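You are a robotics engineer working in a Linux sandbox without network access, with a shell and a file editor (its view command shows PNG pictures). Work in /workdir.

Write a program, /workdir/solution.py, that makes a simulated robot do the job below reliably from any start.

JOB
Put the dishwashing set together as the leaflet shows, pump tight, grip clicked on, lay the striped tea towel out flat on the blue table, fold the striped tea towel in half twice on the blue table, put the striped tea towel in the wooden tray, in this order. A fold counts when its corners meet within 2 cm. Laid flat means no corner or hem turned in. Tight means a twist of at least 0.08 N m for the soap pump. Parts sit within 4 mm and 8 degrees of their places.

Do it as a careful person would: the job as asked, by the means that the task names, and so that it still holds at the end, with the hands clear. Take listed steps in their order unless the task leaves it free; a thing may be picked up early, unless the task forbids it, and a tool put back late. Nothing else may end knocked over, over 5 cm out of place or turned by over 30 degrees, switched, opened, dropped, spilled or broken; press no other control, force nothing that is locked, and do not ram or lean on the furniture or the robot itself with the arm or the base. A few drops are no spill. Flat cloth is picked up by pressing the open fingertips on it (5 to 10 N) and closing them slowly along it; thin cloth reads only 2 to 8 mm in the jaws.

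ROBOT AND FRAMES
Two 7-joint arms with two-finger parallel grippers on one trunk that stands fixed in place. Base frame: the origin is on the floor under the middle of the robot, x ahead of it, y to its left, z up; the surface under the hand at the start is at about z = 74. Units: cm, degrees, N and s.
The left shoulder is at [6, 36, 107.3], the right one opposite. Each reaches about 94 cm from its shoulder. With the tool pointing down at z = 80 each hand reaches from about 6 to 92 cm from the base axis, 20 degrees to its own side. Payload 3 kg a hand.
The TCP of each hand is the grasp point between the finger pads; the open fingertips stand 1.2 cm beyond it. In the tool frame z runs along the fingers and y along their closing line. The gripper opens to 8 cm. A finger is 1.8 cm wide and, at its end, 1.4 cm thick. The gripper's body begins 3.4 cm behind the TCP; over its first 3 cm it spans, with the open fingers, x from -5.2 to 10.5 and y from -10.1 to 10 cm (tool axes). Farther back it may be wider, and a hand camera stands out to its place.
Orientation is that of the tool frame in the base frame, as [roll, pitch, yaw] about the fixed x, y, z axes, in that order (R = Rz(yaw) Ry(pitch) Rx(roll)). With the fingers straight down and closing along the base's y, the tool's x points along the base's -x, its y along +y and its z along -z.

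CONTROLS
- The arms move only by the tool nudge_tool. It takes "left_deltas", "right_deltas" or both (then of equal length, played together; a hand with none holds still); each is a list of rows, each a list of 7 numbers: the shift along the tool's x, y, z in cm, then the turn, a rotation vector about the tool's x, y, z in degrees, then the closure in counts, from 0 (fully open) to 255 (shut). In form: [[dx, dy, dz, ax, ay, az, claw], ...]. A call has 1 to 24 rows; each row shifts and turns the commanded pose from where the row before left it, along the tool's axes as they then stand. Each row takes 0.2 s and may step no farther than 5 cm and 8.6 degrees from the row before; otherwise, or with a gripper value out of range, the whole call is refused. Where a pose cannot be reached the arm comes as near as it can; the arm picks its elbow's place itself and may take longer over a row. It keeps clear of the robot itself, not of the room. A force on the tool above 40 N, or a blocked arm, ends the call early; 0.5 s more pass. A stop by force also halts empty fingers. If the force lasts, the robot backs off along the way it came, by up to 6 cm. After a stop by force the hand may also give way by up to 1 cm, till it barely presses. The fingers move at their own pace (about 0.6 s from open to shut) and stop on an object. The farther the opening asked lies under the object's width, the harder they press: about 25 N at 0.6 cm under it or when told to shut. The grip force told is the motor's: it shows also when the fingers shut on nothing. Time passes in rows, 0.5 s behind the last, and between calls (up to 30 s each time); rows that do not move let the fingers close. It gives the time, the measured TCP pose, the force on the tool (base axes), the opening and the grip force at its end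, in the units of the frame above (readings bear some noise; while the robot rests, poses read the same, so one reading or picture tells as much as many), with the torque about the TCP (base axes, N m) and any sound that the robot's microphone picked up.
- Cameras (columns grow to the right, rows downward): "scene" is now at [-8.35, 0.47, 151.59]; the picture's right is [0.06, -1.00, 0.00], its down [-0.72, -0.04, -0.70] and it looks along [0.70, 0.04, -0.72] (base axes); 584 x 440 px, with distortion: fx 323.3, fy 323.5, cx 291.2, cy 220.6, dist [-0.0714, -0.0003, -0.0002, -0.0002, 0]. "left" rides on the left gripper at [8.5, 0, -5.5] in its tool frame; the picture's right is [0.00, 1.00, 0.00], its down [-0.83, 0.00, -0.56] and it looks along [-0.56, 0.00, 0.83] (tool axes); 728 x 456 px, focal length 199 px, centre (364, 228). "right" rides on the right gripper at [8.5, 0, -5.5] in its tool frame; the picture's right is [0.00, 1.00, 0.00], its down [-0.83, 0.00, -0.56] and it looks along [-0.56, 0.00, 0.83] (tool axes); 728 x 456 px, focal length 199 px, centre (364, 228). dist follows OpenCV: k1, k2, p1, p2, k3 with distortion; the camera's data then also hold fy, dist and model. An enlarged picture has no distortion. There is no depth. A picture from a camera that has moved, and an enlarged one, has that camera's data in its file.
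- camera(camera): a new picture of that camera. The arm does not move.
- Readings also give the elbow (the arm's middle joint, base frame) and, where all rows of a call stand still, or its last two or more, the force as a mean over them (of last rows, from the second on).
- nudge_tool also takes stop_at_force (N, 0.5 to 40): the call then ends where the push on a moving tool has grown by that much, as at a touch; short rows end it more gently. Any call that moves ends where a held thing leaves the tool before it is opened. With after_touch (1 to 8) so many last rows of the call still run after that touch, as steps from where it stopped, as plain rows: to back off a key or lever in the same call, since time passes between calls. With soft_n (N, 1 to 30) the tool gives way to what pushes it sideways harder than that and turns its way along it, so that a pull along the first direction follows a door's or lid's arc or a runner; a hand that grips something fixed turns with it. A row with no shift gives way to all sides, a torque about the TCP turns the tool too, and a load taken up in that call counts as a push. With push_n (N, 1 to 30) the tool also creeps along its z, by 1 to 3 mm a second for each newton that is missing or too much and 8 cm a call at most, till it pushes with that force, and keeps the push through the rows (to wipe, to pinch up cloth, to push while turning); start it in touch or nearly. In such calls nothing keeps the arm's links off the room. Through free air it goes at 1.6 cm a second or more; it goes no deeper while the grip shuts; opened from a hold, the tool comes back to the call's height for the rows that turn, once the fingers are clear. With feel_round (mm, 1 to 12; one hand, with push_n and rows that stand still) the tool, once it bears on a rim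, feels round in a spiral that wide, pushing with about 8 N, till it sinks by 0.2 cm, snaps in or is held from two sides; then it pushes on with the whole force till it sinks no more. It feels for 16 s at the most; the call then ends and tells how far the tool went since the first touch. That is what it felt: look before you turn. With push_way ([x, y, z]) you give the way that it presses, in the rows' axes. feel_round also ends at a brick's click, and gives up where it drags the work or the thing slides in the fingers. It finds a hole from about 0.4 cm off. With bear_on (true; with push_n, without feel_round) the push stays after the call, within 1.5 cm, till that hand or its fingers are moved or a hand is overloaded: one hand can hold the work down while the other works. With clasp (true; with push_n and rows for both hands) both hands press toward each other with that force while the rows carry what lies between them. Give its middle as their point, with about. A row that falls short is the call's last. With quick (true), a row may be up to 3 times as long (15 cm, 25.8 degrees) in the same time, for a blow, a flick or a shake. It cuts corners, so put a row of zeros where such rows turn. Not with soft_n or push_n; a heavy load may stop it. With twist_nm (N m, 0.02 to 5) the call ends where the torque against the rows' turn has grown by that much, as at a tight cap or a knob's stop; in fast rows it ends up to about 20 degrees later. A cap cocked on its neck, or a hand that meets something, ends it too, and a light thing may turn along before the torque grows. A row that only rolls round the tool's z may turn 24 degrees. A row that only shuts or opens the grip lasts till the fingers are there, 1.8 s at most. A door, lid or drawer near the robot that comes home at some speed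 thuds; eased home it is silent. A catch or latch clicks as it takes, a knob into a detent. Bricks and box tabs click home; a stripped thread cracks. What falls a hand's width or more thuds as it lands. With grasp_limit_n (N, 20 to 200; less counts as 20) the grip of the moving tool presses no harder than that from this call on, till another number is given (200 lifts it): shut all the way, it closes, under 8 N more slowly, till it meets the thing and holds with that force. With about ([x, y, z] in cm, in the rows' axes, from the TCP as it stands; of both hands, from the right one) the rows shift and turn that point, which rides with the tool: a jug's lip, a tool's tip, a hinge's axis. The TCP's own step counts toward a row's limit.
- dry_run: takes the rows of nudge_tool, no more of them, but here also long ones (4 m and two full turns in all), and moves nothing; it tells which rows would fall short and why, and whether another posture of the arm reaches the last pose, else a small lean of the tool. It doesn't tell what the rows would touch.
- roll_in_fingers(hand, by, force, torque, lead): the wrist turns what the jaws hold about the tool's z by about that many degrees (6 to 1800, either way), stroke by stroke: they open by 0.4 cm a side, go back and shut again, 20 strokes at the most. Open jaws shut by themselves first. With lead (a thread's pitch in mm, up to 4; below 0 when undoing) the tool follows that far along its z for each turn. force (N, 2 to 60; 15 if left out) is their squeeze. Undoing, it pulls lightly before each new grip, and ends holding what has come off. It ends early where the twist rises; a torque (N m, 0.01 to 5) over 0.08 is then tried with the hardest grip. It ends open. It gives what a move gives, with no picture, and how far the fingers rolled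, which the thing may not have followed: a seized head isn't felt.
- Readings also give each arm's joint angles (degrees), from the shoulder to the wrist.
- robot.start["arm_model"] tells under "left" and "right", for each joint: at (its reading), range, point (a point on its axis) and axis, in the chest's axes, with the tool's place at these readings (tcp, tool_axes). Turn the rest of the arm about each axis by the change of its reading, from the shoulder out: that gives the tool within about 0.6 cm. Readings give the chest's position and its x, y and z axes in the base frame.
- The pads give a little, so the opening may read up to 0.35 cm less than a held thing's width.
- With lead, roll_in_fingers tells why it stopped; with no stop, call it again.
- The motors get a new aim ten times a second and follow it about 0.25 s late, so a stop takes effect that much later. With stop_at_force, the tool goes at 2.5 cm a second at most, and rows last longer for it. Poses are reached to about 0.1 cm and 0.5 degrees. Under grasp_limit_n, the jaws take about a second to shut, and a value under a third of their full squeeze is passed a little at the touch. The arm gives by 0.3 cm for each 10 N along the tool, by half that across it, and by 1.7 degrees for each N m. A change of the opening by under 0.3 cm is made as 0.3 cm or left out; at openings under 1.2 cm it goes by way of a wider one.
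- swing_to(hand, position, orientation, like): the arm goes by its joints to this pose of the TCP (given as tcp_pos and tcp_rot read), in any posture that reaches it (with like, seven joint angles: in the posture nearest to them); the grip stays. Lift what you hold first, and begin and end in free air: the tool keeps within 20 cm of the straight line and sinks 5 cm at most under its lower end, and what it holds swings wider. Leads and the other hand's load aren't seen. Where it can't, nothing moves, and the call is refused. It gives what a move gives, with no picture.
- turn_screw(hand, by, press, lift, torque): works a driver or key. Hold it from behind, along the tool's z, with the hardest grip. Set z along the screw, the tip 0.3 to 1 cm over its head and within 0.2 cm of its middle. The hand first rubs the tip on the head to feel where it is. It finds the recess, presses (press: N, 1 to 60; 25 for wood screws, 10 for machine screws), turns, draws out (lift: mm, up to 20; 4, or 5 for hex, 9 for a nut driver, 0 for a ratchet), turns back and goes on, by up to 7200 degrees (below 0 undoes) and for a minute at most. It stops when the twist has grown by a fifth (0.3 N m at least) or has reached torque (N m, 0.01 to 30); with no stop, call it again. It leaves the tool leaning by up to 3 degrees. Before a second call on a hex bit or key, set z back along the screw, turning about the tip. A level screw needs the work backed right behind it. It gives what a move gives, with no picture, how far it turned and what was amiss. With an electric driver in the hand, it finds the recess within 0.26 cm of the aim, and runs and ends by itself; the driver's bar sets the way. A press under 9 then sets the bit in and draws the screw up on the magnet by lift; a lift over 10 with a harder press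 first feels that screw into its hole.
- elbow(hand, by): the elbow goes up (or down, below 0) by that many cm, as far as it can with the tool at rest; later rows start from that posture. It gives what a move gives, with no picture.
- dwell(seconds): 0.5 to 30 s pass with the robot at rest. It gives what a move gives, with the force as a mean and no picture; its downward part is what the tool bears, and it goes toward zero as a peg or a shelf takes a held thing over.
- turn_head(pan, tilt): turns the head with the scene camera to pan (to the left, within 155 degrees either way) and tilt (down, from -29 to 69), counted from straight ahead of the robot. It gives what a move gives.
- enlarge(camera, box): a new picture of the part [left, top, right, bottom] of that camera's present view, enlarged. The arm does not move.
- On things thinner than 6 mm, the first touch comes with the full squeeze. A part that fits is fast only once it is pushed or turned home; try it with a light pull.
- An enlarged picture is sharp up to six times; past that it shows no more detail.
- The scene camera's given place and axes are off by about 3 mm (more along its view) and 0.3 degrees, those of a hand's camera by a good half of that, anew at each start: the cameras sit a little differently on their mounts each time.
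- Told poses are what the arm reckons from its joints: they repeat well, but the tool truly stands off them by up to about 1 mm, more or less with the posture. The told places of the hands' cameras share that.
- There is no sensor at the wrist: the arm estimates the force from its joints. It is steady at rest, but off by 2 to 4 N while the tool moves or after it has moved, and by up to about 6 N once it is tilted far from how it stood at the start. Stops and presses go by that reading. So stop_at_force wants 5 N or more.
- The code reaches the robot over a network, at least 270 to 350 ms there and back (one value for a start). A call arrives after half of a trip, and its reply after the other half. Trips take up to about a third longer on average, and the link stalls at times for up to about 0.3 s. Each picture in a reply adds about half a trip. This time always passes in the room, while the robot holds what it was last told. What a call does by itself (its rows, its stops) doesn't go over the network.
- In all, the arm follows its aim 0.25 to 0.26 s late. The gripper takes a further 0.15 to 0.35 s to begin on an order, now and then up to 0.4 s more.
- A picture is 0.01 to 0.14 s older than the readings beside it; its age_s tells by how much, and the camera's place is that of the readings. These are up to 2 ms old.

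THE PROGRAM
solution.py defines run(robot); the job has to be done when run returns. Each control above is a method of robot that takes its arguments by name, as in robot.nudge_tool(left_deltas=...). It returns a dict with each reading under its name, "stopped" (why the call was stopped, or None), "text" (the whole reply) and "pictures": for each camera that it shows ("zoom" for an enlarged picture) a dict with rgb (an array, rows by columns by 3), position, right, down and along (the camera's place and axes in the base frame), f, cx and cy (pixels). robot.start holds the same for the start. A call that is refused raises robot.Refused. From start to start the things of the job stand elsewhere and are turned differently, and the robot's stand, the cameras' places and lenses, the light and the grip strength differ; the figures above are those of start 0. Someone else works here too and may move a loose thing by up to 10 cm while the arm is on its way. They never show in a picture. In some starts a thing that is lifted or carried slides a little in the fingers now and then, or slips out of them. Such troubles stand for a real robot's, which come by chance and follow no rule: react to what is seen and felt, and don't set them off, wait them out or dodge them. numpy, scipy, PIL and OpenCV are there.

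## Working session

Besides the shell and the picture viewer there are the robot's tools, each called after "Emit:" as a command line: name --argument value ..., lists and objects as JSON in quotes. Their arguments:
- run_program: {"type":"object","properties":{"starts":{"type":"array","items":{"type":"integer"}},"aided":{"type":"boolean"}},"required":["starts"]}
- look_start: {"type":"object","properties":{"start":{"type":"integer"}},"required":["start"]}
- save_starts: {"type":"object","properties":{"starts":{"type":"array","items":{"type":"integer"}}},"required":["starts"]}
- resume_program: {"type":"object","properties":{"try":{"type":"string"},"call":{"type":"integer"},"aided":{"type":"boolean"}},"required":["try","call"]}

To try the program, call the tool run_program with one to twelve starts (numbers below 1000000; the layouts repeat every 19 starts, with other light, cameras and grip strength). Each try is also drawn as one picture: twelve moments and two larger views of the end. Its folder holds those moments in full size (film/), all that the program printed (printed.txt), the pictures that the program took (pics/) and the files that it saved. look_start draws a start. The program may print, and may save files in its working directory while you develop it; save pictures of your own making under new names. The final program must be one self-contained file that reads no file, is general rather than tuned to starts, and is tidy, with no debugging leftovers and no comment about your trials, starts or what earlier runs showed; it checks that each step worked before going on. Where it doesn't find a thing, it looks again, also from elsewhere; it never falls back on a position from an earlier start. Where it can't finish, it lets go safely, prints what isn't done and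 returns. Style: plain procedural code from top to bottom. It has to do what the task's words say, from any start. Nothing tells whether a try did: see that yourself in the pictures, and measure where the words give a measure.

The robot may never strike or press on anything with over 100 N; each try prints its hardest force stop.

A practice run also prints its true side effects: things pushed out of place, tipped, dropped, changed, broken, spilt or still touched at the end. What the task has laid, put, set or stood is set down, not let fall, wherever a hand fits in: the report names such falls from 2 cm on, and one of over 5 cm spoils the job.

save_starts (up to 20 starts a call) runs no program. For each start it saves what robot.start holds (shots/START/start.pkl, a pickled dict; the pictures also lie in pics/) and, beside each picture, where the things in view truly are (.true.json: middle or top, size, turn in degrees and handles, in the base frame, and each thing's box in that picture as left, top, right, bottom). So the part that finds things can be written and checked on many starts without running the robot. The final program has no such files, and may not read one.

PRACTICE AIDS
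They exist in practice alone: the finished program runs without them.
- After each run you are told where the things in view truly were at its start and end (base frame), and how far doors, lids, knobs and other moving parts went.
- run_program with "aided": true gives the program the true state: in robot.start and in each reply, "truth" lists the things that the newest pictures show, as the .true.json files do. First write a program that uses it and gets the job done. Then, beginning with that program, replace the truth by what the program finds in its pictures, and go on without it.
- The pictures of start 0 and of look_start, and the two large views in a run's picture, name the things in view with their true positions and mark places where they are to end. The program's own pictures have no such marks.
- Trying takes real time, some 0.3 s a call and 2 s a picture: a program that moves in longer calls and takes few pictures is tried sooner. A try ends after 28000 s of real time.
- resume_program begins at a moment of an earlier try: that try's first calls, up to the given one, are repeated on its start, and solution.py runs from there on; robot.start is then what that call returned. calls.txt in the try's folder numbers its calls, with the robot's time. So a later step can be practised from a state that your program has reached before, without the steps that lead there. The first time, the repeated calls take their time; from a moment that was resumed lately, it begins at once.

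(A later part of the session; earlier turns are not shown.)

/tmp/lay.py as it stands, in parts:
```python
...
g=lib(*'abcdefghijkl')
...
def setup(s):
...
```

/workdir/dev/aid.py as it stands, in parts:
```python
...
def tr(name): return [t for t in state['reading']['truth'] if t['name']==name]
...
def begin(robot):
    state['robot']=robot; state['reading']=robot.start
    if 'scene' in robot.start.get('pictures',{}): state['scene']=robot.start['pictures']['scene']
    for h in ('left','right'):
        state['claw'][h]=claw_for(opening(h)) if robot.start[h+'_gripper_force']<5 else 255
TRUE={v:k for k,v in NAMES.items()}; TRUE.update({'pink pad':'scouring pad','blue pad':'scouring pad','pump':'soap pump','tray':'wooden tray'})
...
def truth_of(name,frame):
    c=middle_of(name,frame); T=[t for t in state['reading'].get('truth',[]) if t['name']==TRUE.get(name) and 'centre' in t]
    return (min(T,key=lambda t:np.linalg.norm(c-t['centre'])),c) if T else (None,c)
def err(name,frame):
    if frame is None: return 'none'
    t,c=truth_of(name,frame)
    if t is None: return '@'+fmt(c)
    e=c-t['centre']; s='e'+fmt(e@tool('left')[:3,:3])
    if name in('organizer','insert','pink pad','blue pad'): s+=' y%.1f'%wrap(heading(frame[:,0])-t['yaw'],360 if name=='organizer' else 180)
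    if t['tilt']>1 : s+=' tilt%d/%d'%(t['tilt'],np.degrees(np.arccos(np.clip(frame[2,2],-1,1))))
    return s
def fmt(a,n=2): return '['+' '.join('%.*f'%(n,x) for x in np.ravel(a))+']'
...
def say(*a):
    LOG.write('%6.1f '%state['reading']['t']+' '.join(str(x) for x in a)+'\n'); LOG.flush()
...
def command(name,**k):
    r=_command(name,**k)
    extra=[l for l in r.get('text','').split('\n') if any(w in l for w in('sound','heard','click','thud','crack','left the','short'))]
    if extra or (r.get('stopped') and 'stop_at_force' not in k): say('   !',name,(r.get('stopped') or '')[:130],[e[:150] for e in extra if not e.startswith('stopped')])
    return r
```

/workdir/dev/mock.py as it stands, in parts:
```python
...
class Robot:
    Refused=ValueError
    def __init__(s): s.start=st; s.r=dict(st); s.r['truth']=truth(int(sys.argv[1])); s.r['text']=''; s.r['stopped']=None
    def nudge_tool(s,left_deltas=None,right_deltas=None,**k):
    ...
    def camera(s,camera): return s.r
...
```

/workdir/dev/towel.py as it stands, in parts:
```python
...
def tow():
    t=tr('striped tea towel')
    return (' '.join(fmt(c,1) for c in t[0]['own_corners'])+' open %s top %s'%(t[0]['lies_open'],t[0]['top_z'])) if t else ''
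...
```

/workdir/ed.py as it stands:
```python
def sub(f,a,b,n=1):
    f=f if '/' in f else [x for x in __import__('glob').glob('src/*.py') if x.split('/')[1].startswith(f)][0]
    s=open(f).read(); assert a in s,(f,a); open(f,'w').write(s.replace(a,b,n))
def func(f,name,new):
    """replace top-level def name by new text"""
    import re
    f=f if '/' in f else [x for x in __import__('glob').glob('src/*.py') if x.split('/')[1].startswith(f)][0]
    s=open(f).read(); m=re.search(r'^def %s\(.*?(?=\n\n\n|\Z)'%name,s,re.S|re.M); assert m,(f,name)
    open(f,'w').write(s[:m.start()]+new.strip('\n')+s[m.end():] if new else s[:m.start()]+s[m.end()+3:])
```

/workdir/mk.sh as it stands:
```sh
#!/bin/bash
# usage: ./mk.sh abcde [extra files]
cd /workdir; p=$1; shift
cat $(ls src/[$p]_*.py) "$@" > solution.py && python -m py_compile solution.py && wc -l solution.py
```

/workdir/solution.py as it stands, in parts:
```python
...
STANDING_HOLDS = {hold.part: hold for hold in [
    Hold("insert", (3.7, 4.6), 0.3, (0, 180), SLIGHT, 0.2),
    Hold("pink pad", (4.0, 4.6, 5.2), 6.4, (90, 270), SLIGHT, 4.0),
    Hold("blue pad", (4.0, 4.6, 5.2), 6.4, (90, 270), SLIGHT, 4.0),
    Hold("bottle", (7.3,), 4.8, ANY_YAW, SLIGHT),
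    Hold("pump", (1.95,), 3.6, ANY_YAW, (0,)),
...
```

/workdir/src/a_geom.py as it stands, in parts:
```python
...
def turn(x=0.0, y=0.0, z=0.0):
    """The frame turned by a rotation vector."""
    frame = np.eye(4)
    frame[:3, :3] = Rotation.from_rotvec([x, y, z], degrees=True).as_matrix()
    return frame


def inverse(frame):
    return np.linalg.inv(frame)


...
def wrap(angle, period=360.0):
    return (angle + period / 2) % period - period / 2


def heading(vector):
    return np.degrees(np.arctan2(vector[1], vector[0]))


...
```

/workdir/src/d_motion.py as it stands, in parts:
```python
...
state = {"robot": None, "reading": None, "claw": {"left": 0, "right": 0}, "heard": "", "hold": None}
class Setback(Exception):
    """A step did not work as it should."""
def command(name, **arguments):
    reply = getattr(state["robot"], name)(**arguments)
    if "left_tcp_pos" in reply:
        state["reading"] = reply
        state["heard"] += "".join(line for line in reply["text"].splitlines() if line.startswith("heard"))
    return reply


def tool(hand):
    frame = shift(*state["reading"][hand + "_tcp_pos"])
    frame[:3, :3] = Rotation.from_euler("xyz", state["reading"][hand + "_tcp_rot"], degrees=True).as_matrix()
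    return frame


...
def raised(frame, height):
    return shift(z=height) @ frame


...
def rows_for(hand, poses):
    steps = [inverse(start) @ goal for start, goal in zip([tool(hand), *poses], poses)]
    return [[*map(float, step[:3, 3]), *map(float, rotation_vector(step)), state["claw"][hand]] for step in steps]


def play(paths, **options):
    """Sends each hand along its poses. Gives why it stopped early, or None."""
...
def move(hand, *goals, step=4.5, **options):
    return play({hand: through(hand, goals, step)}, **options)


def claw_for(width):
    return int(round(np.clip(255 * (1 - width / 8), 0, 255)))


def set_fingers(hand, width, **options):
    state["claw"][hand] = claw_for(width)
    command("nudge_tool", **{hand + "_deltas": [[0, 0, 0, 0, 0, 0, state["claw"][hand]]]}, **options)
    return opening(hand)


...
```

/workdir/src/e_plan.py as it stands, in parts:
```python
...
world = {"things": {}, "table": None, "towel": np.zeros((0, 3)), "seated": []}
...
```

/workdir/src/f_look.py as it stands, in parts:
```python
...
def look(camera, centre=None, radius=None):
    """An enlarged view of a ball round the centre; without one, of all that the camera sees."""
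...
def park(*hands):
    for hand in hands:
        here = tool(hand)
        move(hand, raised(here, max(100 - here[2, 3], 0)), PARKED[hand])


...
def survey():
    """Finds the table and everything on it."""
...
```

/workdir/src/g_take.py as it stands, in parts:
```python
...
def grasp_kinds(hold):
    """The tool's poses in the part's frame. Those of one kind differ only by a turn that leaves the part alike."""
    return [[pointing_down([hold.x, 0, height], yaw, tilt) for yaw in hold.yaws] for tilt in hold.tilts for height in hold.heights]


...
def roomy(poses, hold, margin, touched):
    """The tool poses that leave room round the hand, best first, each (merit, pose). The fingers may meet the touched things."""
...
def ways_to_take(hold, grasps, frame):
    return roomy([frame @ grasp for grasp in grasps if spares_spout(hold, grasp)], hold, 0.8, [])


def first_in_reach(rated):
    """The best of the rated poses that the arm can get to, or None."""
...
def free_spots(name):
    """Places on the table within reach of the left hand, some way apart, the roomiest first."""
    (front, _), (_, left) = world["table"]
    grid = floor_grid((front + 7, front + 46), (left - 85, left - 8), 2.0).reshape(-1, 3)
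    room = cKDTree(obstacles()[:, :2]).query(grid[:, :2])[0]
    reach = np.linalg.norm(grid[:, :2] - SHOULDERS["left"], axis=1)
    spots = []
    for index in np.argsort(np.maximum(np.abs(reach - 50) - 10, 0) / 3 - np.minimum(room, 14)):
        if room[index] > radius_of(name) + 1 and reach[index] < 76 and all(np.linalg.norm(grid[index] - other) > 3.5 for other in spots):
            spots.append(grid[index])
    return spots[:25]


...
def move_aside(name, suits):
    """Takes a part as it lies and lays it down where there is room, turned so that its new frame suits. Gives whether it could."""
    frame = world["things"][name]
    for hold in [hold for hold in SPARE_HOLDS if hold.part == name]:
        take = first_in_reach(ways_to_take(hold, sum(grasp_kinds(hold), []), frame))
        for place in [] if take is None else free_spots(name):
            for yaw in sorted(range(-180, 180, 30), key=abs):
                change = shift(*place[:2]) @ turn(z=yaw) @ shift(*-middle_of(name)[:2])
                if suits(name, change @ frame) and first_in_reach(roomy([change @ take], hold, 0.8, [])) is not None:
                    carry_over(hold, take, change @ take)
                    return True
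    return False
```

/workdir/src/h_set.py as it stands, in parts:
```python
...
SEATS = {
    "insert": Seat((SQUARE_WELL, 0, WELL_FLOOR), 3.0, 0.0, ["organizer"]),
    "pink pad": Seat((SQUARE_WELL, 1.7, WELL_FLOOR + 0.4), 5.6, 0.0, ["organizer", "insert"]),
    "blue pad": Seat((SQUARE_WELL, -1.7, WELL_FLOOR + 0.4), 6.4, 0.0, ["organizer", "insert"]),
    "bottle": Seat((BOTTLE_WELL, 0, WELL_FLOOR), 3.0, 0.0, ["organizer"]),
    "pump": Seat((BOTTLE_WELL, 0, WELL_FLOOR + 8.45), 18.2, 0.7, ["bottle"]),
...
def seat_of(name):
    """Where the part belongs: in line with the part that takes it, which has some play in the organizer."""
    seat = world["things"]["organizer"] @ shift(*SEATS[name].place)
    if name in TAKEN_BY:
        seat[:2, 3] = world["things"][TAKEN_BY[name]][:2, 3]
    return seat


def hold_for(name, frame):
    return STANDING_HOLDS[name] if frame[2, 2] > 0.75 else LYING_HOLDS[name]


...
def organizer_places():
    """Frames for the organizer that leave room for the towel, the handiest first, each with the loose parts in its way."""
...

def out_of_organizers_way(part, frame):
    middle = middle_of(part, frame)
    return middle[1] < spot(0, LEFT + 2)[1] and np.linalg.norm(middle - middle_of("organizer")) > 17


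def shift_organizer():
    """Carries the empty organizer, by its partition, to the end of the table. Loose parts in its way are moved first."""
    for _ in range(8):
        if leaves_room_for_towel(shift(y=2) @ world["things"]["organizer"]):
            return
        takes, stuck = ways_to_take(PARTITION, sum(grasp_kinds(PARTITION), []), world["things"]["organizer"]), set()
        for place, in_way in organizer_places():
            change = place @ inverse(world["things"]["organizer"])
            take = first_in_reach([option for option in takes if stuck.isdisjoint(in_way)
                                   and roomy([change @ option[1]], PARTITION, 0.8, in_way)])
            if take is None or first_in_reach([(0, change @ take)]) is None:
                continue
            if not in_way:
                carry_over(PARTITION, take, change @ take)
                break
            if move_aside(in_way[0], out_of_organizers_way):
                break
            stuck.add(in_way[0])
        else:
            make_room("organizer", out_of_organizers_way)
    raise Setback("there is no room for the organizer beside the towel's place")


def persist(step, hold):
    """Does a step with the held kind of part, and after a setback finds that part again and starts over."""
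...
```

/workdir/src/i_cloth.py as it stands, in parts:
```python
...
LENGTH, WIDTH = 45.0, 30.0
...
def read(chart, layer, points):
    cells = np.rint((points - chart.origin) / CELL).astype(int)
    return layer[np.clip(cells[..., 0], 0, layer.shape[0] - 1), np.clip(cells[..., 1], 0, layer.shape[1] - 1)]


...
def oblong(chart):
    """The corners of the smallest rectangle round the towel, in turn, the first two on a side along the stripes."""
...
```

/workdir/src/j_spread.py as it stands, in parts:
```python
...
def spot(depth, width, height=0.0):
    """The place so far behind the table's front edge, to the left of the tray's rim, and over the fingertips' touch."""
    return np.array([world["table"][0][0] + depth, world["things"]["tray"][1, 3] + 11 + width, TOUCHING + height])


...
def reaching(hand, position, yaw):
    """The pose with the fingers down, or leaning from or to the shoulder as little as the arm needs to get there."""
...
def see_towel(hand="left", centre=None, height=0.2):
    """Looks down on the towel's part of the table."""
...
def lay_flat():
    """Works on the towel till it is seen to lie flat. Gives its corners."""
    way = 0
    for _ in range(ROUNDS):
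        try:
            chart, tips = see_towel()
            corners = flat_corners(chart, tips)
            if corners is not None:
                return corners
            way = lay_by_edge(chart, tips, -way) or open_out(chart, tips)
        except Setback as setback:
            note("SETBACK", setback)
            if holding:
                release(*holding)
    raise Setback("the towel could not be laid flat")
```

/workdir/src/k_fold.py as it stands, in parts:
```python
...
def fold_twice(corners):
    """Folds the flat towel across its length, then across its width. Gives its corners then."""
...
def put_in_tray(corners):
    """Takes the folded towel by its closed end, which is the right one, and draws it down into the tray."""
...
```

```bash
cd /workdir && timeout 100 python - <<'EOF'
exec(open('/tmp/lay.py').read())
g['approach']=lambda h,t:t
def gp(h,t): state['hold']=h; state['held']=inverse(t)@world['things'][h.part]
g['grip_part']=gp; g['carry']=lambda p:0; g['look_for']=lambda n:0
def pd(p,h): world['things'][state['hold'].part]=p@state['held']
g['put_down']=pd
W=setup(14); t0=time.time()
for place,iw in organizer_places()[:12]: print(fmt(place[:2,3],0),round(heading(place[:2,0])),iw)
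shift_organizer(); print(out,time.time()-t0,flush=True)
for n in SEATS:
    hold=hold_for(n,W[n]); seat=raised(seat_of(n), SEATS[n].over)
    print(n,[len(roomy([seat@x for x in k],hold,.4,SEATS[n].under)) for k in grasp_kinds(hold)],[len(ways_to_take(hold,k,W[n])) for k in grasp_kinds(hold)],flush=True)
    W[n]=seat_of(n)@turn(z=180); world['seated'].append(n)
EOF
```

```text
[72 54] 0 []
[72 54] -180 []
[63 58] -180 ['pump']
[72 56] 0 []
[72 56] -180 []
[72 54] -10 []
[72 53] 0 []
[72 53] -180 []
[63 56] -10 ['pump']
[74 54] 0 []
[74 53] -10 []
[74 54] -180 []
[('aside', ('organizer', 1.4, '[56 27 77 -0 -0 -0]', '[70 54 77 -90 -0 -0]'))] 8.241853713989258
insert [1, 1, 0, 0, 1, 1, 0, 0, 0, 1] [0, 0, 0, 0, 0, 0, 0, 0, 0, 0]
pink pad [2, 2, 2, 1, 1, 1, 1, 1, 1, 1, 1, 1, 1, 1, 1] [2, 2, 2, 1, 1, 1, 1, 1, 1, 1, 1, 1, 1, 1, 1]
blue pad [2, 2, 2, 2, 2, 2, 1, 2, 2, 1, 1, 1, 1, 1, 1] [0, 0, 0, 0, 0, 0, 0, 0, 0, 1, 1, 1, 0, 0, 0]
bottle [14, 13, 13, 15, 14] [28, 25, 22, 22, 13]
pump [15, 15, 13, 12, 17, 17] [0, 0, 0, 0, 0, 0]
cup [0, 0, 0] [0, 18, 10]
cake [0, 0, 0] [28, 28, 22]
brush head [0, 0, 1] [28, 28, 28]
brush grip [2, 0, 3] [0, 17, 9]
```

```bash
cd /workdir && python - <<'EOF'
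from ed import *
sub('h_set','def out_of_organizers_way(','''def could_be_filled(place):
    """Whether the hand would have room to put each part on its seat, were the organizer at this place."""
    things, enough = world["things"], True
    world["things"] = {"stand": things["stand"], "leaflet": things["leaflet"], "organizer": place}
    for name, seat in SEATS.items():
        hold, frame = STANDING_HOLDS[name], raised(seat_of(name), seat.over)
        enough = enough and any(merit > 0.5 for grasps in grasp_kinds(hold)
                                for merit, _ in roomy([frame @ grasp for grasp in grasps], hold, 0.4, seat.under))
        world["things"][name] = seat_of(name) @ turn(z=180)
    world["things"] = things
    return enough


def out_of_organizers_way(''')
sub('h_set','''            take = first_in_reach([option for option in takes if stuck.isdisjoint(in_way)
                                   and roomy([change @ option[1]], PARTITION, 0.8, in_way)])
''','''            options = [option for option in takes if stuck.isdisjoint(in_way) and roomy([change @ option[1]], PARTITION, 0.8, in_way)]
            take = first_in_reach(options) if options and could_be_filled(place) else None
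''')
sub('g_take','''                if suits(name, change @ frame) and first_in_reach(roomy([change @ take], hold, 0.8, [])) is not None:''','''                puts = roomy([change @ take], hold, 0.8, [])
                if puts and suits(name, change @ frame) and first_in_reach(puts) is not None:''')
sub('g_take','return spots[:25]','return spots[:16]')
EOF
(timeout 250 python /tmp/t21.py 0 1 2 3 4 5 6 7 8 9 > /tmp/o1.txt 2>&1 &  timeout 250 python /tmp/t21.py 10 11 12 13 14 15 16 17 18 > /tmp/o2.txt 2>&1; wait); cat /tmp/o1.txt /tmp/o2.txt
```

```text
0: organizer | inse 2.6 pad 3.4 pad 3.1 bott 3.6 pump 2.5 cup 2.3 cake 2.6 head 2.8 grip 3.2 9
1: pink pad organizer | inse 2.8 pad 3.3 pad 3.3 bott 3.6 <pump> pump 2.8 cup 2.2 cake 2.5 head 2.6 grip 3.1 24
2: organizer | inse 2.5 pad 2.8 pad 3.3 bott 3.6 pump 2.5 cup 2.0 cake 2.7 head 2.9 grip 3.2 9
3: pump organizer | inse 3.3 pad 3.4 pad 3.3 bott 3.6 pump 2.2 cup 2.3 cake 2.6 head 2.9 grip 3.2 15
4: pink pad bottle organizer | inse 2.4 pad 3.3 pad 3.5 bott 3.6 pump 2.6 cup 2.3 cake 2.5 head 2.8 grip 3.1 22
5: organizer | inse 3.0 pad 3.3 pad 2.7 bott 3.6 pump 3.1 cup 2.3 cake 2.6 head 2.8 grip 3.2 8
6: organizer | inse 2.9 pad 3.4 pad 3.1 bott 3.6 pump 2.5 cup 2.3 cake 2.6 head 2.9 grip 3.2 9
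7: pink pad organizer | inse 2.9 pad 2.9 pad 2.9 bott 3.6 pump 2.3 cup 2.3 cake 2.6 head 2.8 grip 3.2 15
8: cup organizer | inse 2.2 pad 2.6 pad 3.3 bott 3.4 pump 2.3 cup 2.3 cake 2.6 head 2.4 grip 3.2 15
9: blue pad organizer | inse 3.5 pad 3.3 pad 3.0 bott 3.6 <pump> pump 2.0 cup 2.4 cake 2.9 head 2.9 grip 3.2 16
10: pump organizer | inse 2.8 pad 3.4 pad 3.2 bott 3.3 pump 2.3 cup 2.3 cake 2.5 head 2.8 grip 3.2 15
11: organizer | inse 2.9 pad 3.0 pad 2.6 bott 3.6 <pump> pump 2.5 cup 2.3 cake 2.5 head 2.8 grip 3.2 10
12: organizer | inse 3.4 <pink pad> pad 3.5 pad 3.0 bott 3.4 pump 1.7 cup 2.3 cake 2.5 head 2.8 grip 3.1 9
13:  | <insert> inse 2.4 pad 1.8 pad 3.4 bott 3.6 pump 2.3 cup 2.3 cake 2.5 head 2.8 grip 3.2 4
14: pump organizer | <insert> inse 3.1 pad 2.9 pad 1.8 bott 3.6 pump 2.7 cup 2.1 cake 2.7 head 2.9 grip 3.0 16
15: pump organizer | inse 2.6 pad 1.0 pad 3.3 bott 3.5 pump 1.5 cup 2.3 cake 2.6 head 2.8 grip 3.2 15
16: bottle organizer | inse 3.4 pad 3.3 pad 3.3 bott 3.6 <pump> pump 2.7 cup 2.3 cake 2.7 head 2.9 grip 3.1 19
17: organizer | inse 2.3 pad 2.9 pad 1.3 bott 3.6 <pump> pump 2.3 cup 2.0 cake 2.6 head 2.7 grip 3.1 10
18: pink pad organizer | <insert> inse 2.5 pad 3.3 pad 3.3 bott 3.6 <pump> pump 2.5 cup 2.3 cake 2.6 head 2.8 grip 3.2 16
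```

```bash
cd /workdir
cp /tmp/lay.py /tmp/t21.py dev/
python - <<'EOF'
from ed import *
sub('d_motion','''    reply = getattr(state["robot"], name)(**arguments)
''','''    try:
        reply = getattr(state["robot"], name)(**arguments)
    except state["robot"].Refused as refusal:
        raise Setback(f"a move was refused: {refusal}") from None
''')
sub('j_spread','''    way = 0
    for _ in range(ROUNDS):''','''    way, world["towel"] = 0, np.zeros((0, 3))
    for _ in range(ROUNDS):''')
EOF
cat >> dev/towel.py <<'EOF'
def clear_parts():
    """dev only: throws the loose parts off to the left and pretends they are seated"""
    ty=world['things']['tray'][1,3]; f=world['table'][0][0]
    park('left'); T=state['robot'].camera(camera='scene')['truth']
    for n in SEATS:
        t=truth_of(n,world['things'][n])[0] if 0 else None
    L=[t for t in T if t['name'] in TRUE.values() and t['name'] not in('wooden tray','pump stand','stoneware organizer') and t['centre'][1]-ty<70]
    for t in sorted(L,key=lambda t:-t['centre'][2]):
        c=np.array(t['centre']); yaw=t['yaw']; z=max(2*c[2]-74-1.8,75.5)
        if 'pad' in t['name']: z=78
        if 'pump' in t['name']: z=76
        yaw=wrap(yaw+45,180)-45
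        state['claw']['left']=claw_for(7.5)
        try:
            move('left',reaching('left',np.r_[c[:2],96],yaw),reaching('left',np.r_[c[:2],z],yaw)); set_fingers('left',0)
            move('left',reaching('left',np.r_[c[:2],96],yaw),reaching('left',np.array([max(f-8,22),ty+112,96]),-20)); set_fingers('left',8)
        except Setback as e: say('clear',e)
    for n in SEATS: world['things'][n]=seat_of(n)
NS=[0]
def snap(tag=''):
    c=np.mean([tool(h)[:3,3] for h in holding],axis=0) if holding else spot(17,22)
    c[2]=74+(c[2]-74)*.45
    v=look('scene',c,26 if len(holding)!=1 else 22); im=cv2.resize(v['rgb'][:,:,::-1],(400,300),interpolation=cv2.INTER_AREA)
    cv2.putText(im,'s%d t%d %s'%(NS[0],state['reading']['t'],tag),(3,16),0,.55,(0,0,255),2); cv2.imwrite('snap%03d.jpg'%NS[0],im); NS[0]+=1
_carry=carry_cloth
import sys
def carry_cloth(goals,step=4.0,**o):
    if state['reading']['t']>LIMIT[0]: raise TimeoutError
    _carry(goals,step,**o); who=sys._getframe(1).f_code.co_name
    miss=[np.linalg.norm(tool(h)[:3,3]-g[:3,3]) for h,g in goals.items()]
    if max(miss)>1 and not o: say('  miss',who,fmt(miss,1))
    if who in('fold','put_in_tray') or (who=='lay_down' and step!=4.0): snap(who)
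_release=release
def release(*h,**k):
    _release(*h,**k); say('released',h,k,tow())
LIMIT=[1e9]
EOF
cat > dev/e12.py <<'EOF'
def run(robot):
    begin(robot)
    try:
        survey(); persist(shift_organizer,PARTITION)
    except Setback as e: say('GAVE UP',e)
    say('organizer',err('organizer',world['things']['organizer']),fmt(world['things']['organizer'][:2,3]-spot(0,-11)[:2],1))
    clear_parts(); say('cleared'); t0=state['reading']['t']; LIMIT[0]=t0+650
    try:
        try: corners=lay_flat()
        except Setback as e:
            say('NOT FLAT',e); corners=oblong(see_towel()[0])
        say('FLAT',tr('striped tea towel'))
        corners=fold_twice(corners); say('FOLDED',tr('striped tea towel'))
        put_in_tray(corners); say('IN TRAY',tr('striped tea towel'))
    except (Setback,TimeoutError) as e:
        say('GAVE UP',repr(e))
        if holding: release(*holding)
    park('left','right')
EOF
sed -e 's/survey(); persist(shift_organizer,PARTITION)/learn_lenses(); true_world(state["reading"]["truth"]); world["things"]["organizer"]=shift(*spot(33,70)[:2],74)@turn(z=-90); world["things"].setdefault("leaflet",shift(*spot(39,55)[:2],74))/' -e 's/clear_parts();/[world["things"].update({n:seat_of(n)}) for n in SEATS];/' dev/e12.py > dev/e12m.py
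cat >> dev/e12m.py <<'EOF'
def snap(t): pass
def folded_to(l,w,hand='left',centre=None,height=0):
    see_towel(hand,centre,height)
    m=spot(NEAR+WIDTH/2,0)[:2]; m[1]=np.clip(0,m[1]+22,m[1]+28); m[0]-=3*(w<20)
    return m+np.array([[-w,-l],[-w,l],[w,l],[w,-l]])/2
EOF
./mk.sh a-k dev/aid.py dev/towel.py dev/e12m.py && for s in 9 4 14 3; do echo == $s; timeout 120 python dev/mock.py $s 2>&1 | cut -c1-170 | grep -v '^FLAT\|^FOLDED\|^IN TRAY' | awk '!/out/{print;n=0} /  out/{if(n++<3)print}' ; done
```

```text
2034 solution.py
== 9
Traceback (most recent call last):
  File "/workdir/dev/mock.py", line 35, in <module>
    g['run'](Robot())
    ~~~~~~~~^^^^^^^^^
  File "solution.py", line 2015, in run
    learn_lenses(); true_world(state["reading"]["truth"]); world["things"]["organizer"]=shift(*spot(33,70)[:2],74)@turn(z=-90); world["things"].setdefault("leaflet",shift
                               ~~~~~~~~~~~~~~~~^^^^^^^^^
KeyError: 'truth'
== 4
Traceback (most recent call last):
  File "/workdir/dev/mock.py", line 35, in <module>
    g['run'](Robot())
    ~~~~~~~~^^^^^^^^^
  File "solution.py", line 2015, in run
    learn_lenses(); true_world(state["reading"]["truth"]); world["things"]["organizer"]=shift(*spot(33,70)[:2],74)@turn(z=-90); world["things"].setdefault("leaflet",shift
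                               ~~~~~~~~~~~~~~~~^^^^^^^^^
KeyError: 'truth'
== 14
Traceback (most recent call last):
  File "/workdir/dev/mock.py", line 35, in <module>
    g['run'](Robot())
    ~~~~~~~~^^^^^^^^^
  File "solution.py", line 2015, in run
    learn_lenses(); true_world(state["reading"]["truth"]); world["things"]["organizer"]=shift(*spot(33,70)[:2],74)@turn(z=-90); world["things"].setdefault("leaflet",shift
                               ~~~~~~~~~~~~~~~~^^^^^^^^^
KeyError: 'truth'
== 3
Traceback (most recent call last):
  File "/workdir/dev/mock.py", line 35, in <module>
    g['run'](Robot())
    ~~~~~~~~^^^^^^^^^
  File "solution.py", line 2015, in run
    learn_lenses(); true_world(state["reading"]["truth"]); world["things"]["organizer"]=shift(*spot(33,70)[:2],74)@turn(z=-90); world["things"].setdefault("leaflet",shift
                               ~~~~~~~~~~~~~~~~^^^^^^^^^
KeyError: 'truth'
```

```bash
cd /workdir && sed -i "s/def __init__(s): s.start=st; s.r=dict(st); s.r\['truth'\]=truth(int(sys.argv\[1\]));/def __init__(s): st['truth']=[t for t in truth(int(sys.argv[1])) if 'towel' not in t['name']]; s.start=st; s.r=dict(st);/" dev/mock.py && for s in 9 4 14 3; do echo == $s; timeout 120 python dev/mock.py $s 2>&1 | cut -c1-170 | grep -v '^FLAT\|^FOLDED\|^IN TRAY' | awk '!/  out/{print;n=0} /  out/{if(n++<3)print}' ; done
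```

```text
== 9
organizer e[0.30 13.60 0.00] y-180.0 [33.0 81.0]
cleared
chart #0 area 1.00 
flat [-0.0 -0.2 -0.0 -0.2]
take left [42.9 -25.9 75.3 -0.0 -0.0 -0.0] 0.0
take right [70.7 -25.9 75.3 180.0 -0.0 -0.0] -0.0
pinch 0.3 0.3
released ('left', 'right') {} 
chart #0 area 1.00 
take left [56.9 -13.7 75.3 -90.0 -0.0 -0.0] -0.0
take right [56.9 -32.3 75.3 90.0 -0.0 -0.0] 0.0
pinch 0.3 0.3
released ('left', 'right') {} 
chart #0 area 1.00 
take right [53.9 -29.9 75.3 -0.0 -0.0 -0.0] 2.0
pinch 0.3
released ('right',) {'smooth': True} 
chart #0 area 1.00 
== 4
organizer e[0.12 12.90 0.00] y2.0 [33.0 81.0]
cleared
chart #0 area 1.00 
flat [-0.0 -0.2 -0.0 -0.2]
take left [42.9 9.1 75.3 0.0 -0.0 -0.0] 0.0
take right [70.5 9.1 75.3 180.0 12.0 -0.0] -0.0
pinch 0.3 0.3
released ('left', 'right') {} 
chart #0 area 1.00 
take left [56.9 15.3 75.3 -90.0 -0.0 -0.0] -0.0
take right [56.9 -3.3 75.3 90.0 -0.0 -0.0] 0.0
pinch 0.3 0.3
released ('left', 'right') {} 
chart #0 area 1.00 
take right [53.9 -0.9 75.3 0.0 -0.0 -0.0] 2.0
pinch 0.3
released ('right',) {'smooth': True} 
chart #0 area 1.00 
== 14
organizer e[-1.80 19.70 0.00] y0.0 [33.0 81.0]
cleared
chart #0 area 1.00 
flat [-0.0 -0.2 -0.0 -0.2]
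take left [55.4 4.1 75.3 -180.0 15.0 -0.0] -0.0
take right [27.9 4.1 75.3 0.0 -0.0 -0.0] 0.0
pinch 0.3 0.3
released ('left', 'right') {} 
chart #0 area 1.00 
take left [41.9 10.3 75.3 -90.0 -0.0 -0.0] -0.0
take right [41.9 -8.3 75.3 90.0 -0.0 -0.0] 0.0
pinch 0.3 0.3
released ('left', 'right') {} 
chart #0 area 1.00 
take right [38.9 -5.9 75.3 0.0 -0.0 -0.0] 2.0
pinch 0.3
released ('right',) {'smooth': True} 
chart #0 area 1.00 
== 3
organizer e[-0.40 6.30 -0.00] y-170.0 [33.0 81.0]
cleared
chart #0 area 1.00 
flat [-0.0 -0.2 -0.0 -0.2]
take left [75.2 -5.9 75.3 -180.0 24.0 -0.0] -0.0
take right [47.9 -5.9 75.3 0.0 -0.0 -0.0] 0.0
  out left [ 65.  -3. 106.] stretch 72 twist 63
  out left [ 66.  -3. 105.] stretch 72 twist 56
  out left [ 66.  -3. 104.] stretch 72 twist 48
pinch 0.3 0.3
released ('left', 'right') {} 
  out left [70. -8. 99.] stretch 71 twist -9
  out left [ 69.  -7. 100.] stretch 72 twist -1
  out left [ 69.  -7. 101.] stretch 72 twist 6
chart #0 area 1.00 
take left [61.9 6.3 75.3 -90.0 -0.0 -0.0] -0.0
take right [61.9 -12.3 75.3 90.0 -0.0 -0.0] 0.0
pinch 0.3 0.3
released ('left', 'right') {} 
chart #0 area 1.00 
take right [58.9 -9.9 75.3 0.0 -0.0 -0.0] 2.0
pinch 0.3
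released ('right',) {'smooth': True} 
chart #0 area 1.00 
```

```bash
cd /workdir && ls runs | tail -8; grep -h -i "reach\|short" runs/01[78]_*/log.txt | cut -c1-330 | head -12; tail -5 runs/018_*/printed.txt | cut -c1-300
```

```text
017_start12
017_start14
017_start17
017_start2
018_start14
018_start3
018_start4
018_start9
 389.7    ! nudge_tool  ['right hand out of reach, approached as far as the arm can: row 7 (row 7: the arm is stretched; short by 0.6 cm and 4.0 degrees)']tail: option used in invalid context -- 5
```

```bash
cd /workdir && for f in runs/018_*/printed.txt; do tail -n 4 $f | cut -c1-400; done; grep -l "out of reach" runs/018*/log.txt; grep -B3 -A3 "out of reach" runs/018*/log.txt | cut -c1-200
```

```text
           ~~~~~~~~~~~~^^
Refused: row 1 steps farther than a row can; nothing moved
runs/018_start4/log.txt
runs/018_start4/log.txt- 382.5 chart #8 area 0.78 [53.3 32.2 76.4] [63.5 29.5 74.6] [66.1 -13.0 74.2] [49.8 -7.1 74.1] open 0.71 top 76.8
runs/018_start4/log.txt- 386.6 chart #9 area 0.78 [53.3 32.2 76.4] [63.5 29.5 74.6] [66.1 -13.0 74.2] [49.8 -7.1 74.1] open 0.71 top 76.8
runs/018_start4/log.txt- 386.6 take right [53.3 33.4] 0.55 False [55 29 75 225 21 -0]
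runs/018_start4/log.txt: 389.7    ! nudge_tool  ['right hand out of reach, approached as far as the arm can: row 7 (row 7: the arm is stretched; short by 0.6 cm and 4.0 degrees)']
```

```bash
cd /workdir && python - <<'EOF'
from ed import *
func('d_motion','play','''def play(paths, **options):
    """Sends each hand along its poses. Gives why it stopped early, or None."""
    for first in range(0, len(next(iter(paths.values()))), 24):
        rows = {hand + "_deltas": rows_for(hand, poses[first:first + 24]) for hand, poses in paths.items()}
        for row, *_ in rows.values():
            row[:6] = (row[:6] / np.max([1, np.linalg.norm(row[:3]) / 4.9, np.linalg.norm(row[3:6]) / 8.5])).tolist()
        stopped = command("nudge_tool", **rows, **options)["stopped"]
        if stopped:
            return stopped
    return None
''')
EOF
./mk.sh a-k dev/aid.py dev/towel.py dev/e12m.py && timeout 100 python dev/mock.py 4 | tail -3 && ./mk.sh a-k dev/aid.py dev/towel.py dev/e12.py
```

```text
2036 solution.py
released ('right',) {'smooth': True} 
chart #0 area 1.00 
IN TRAY []
2031 solution.py
```

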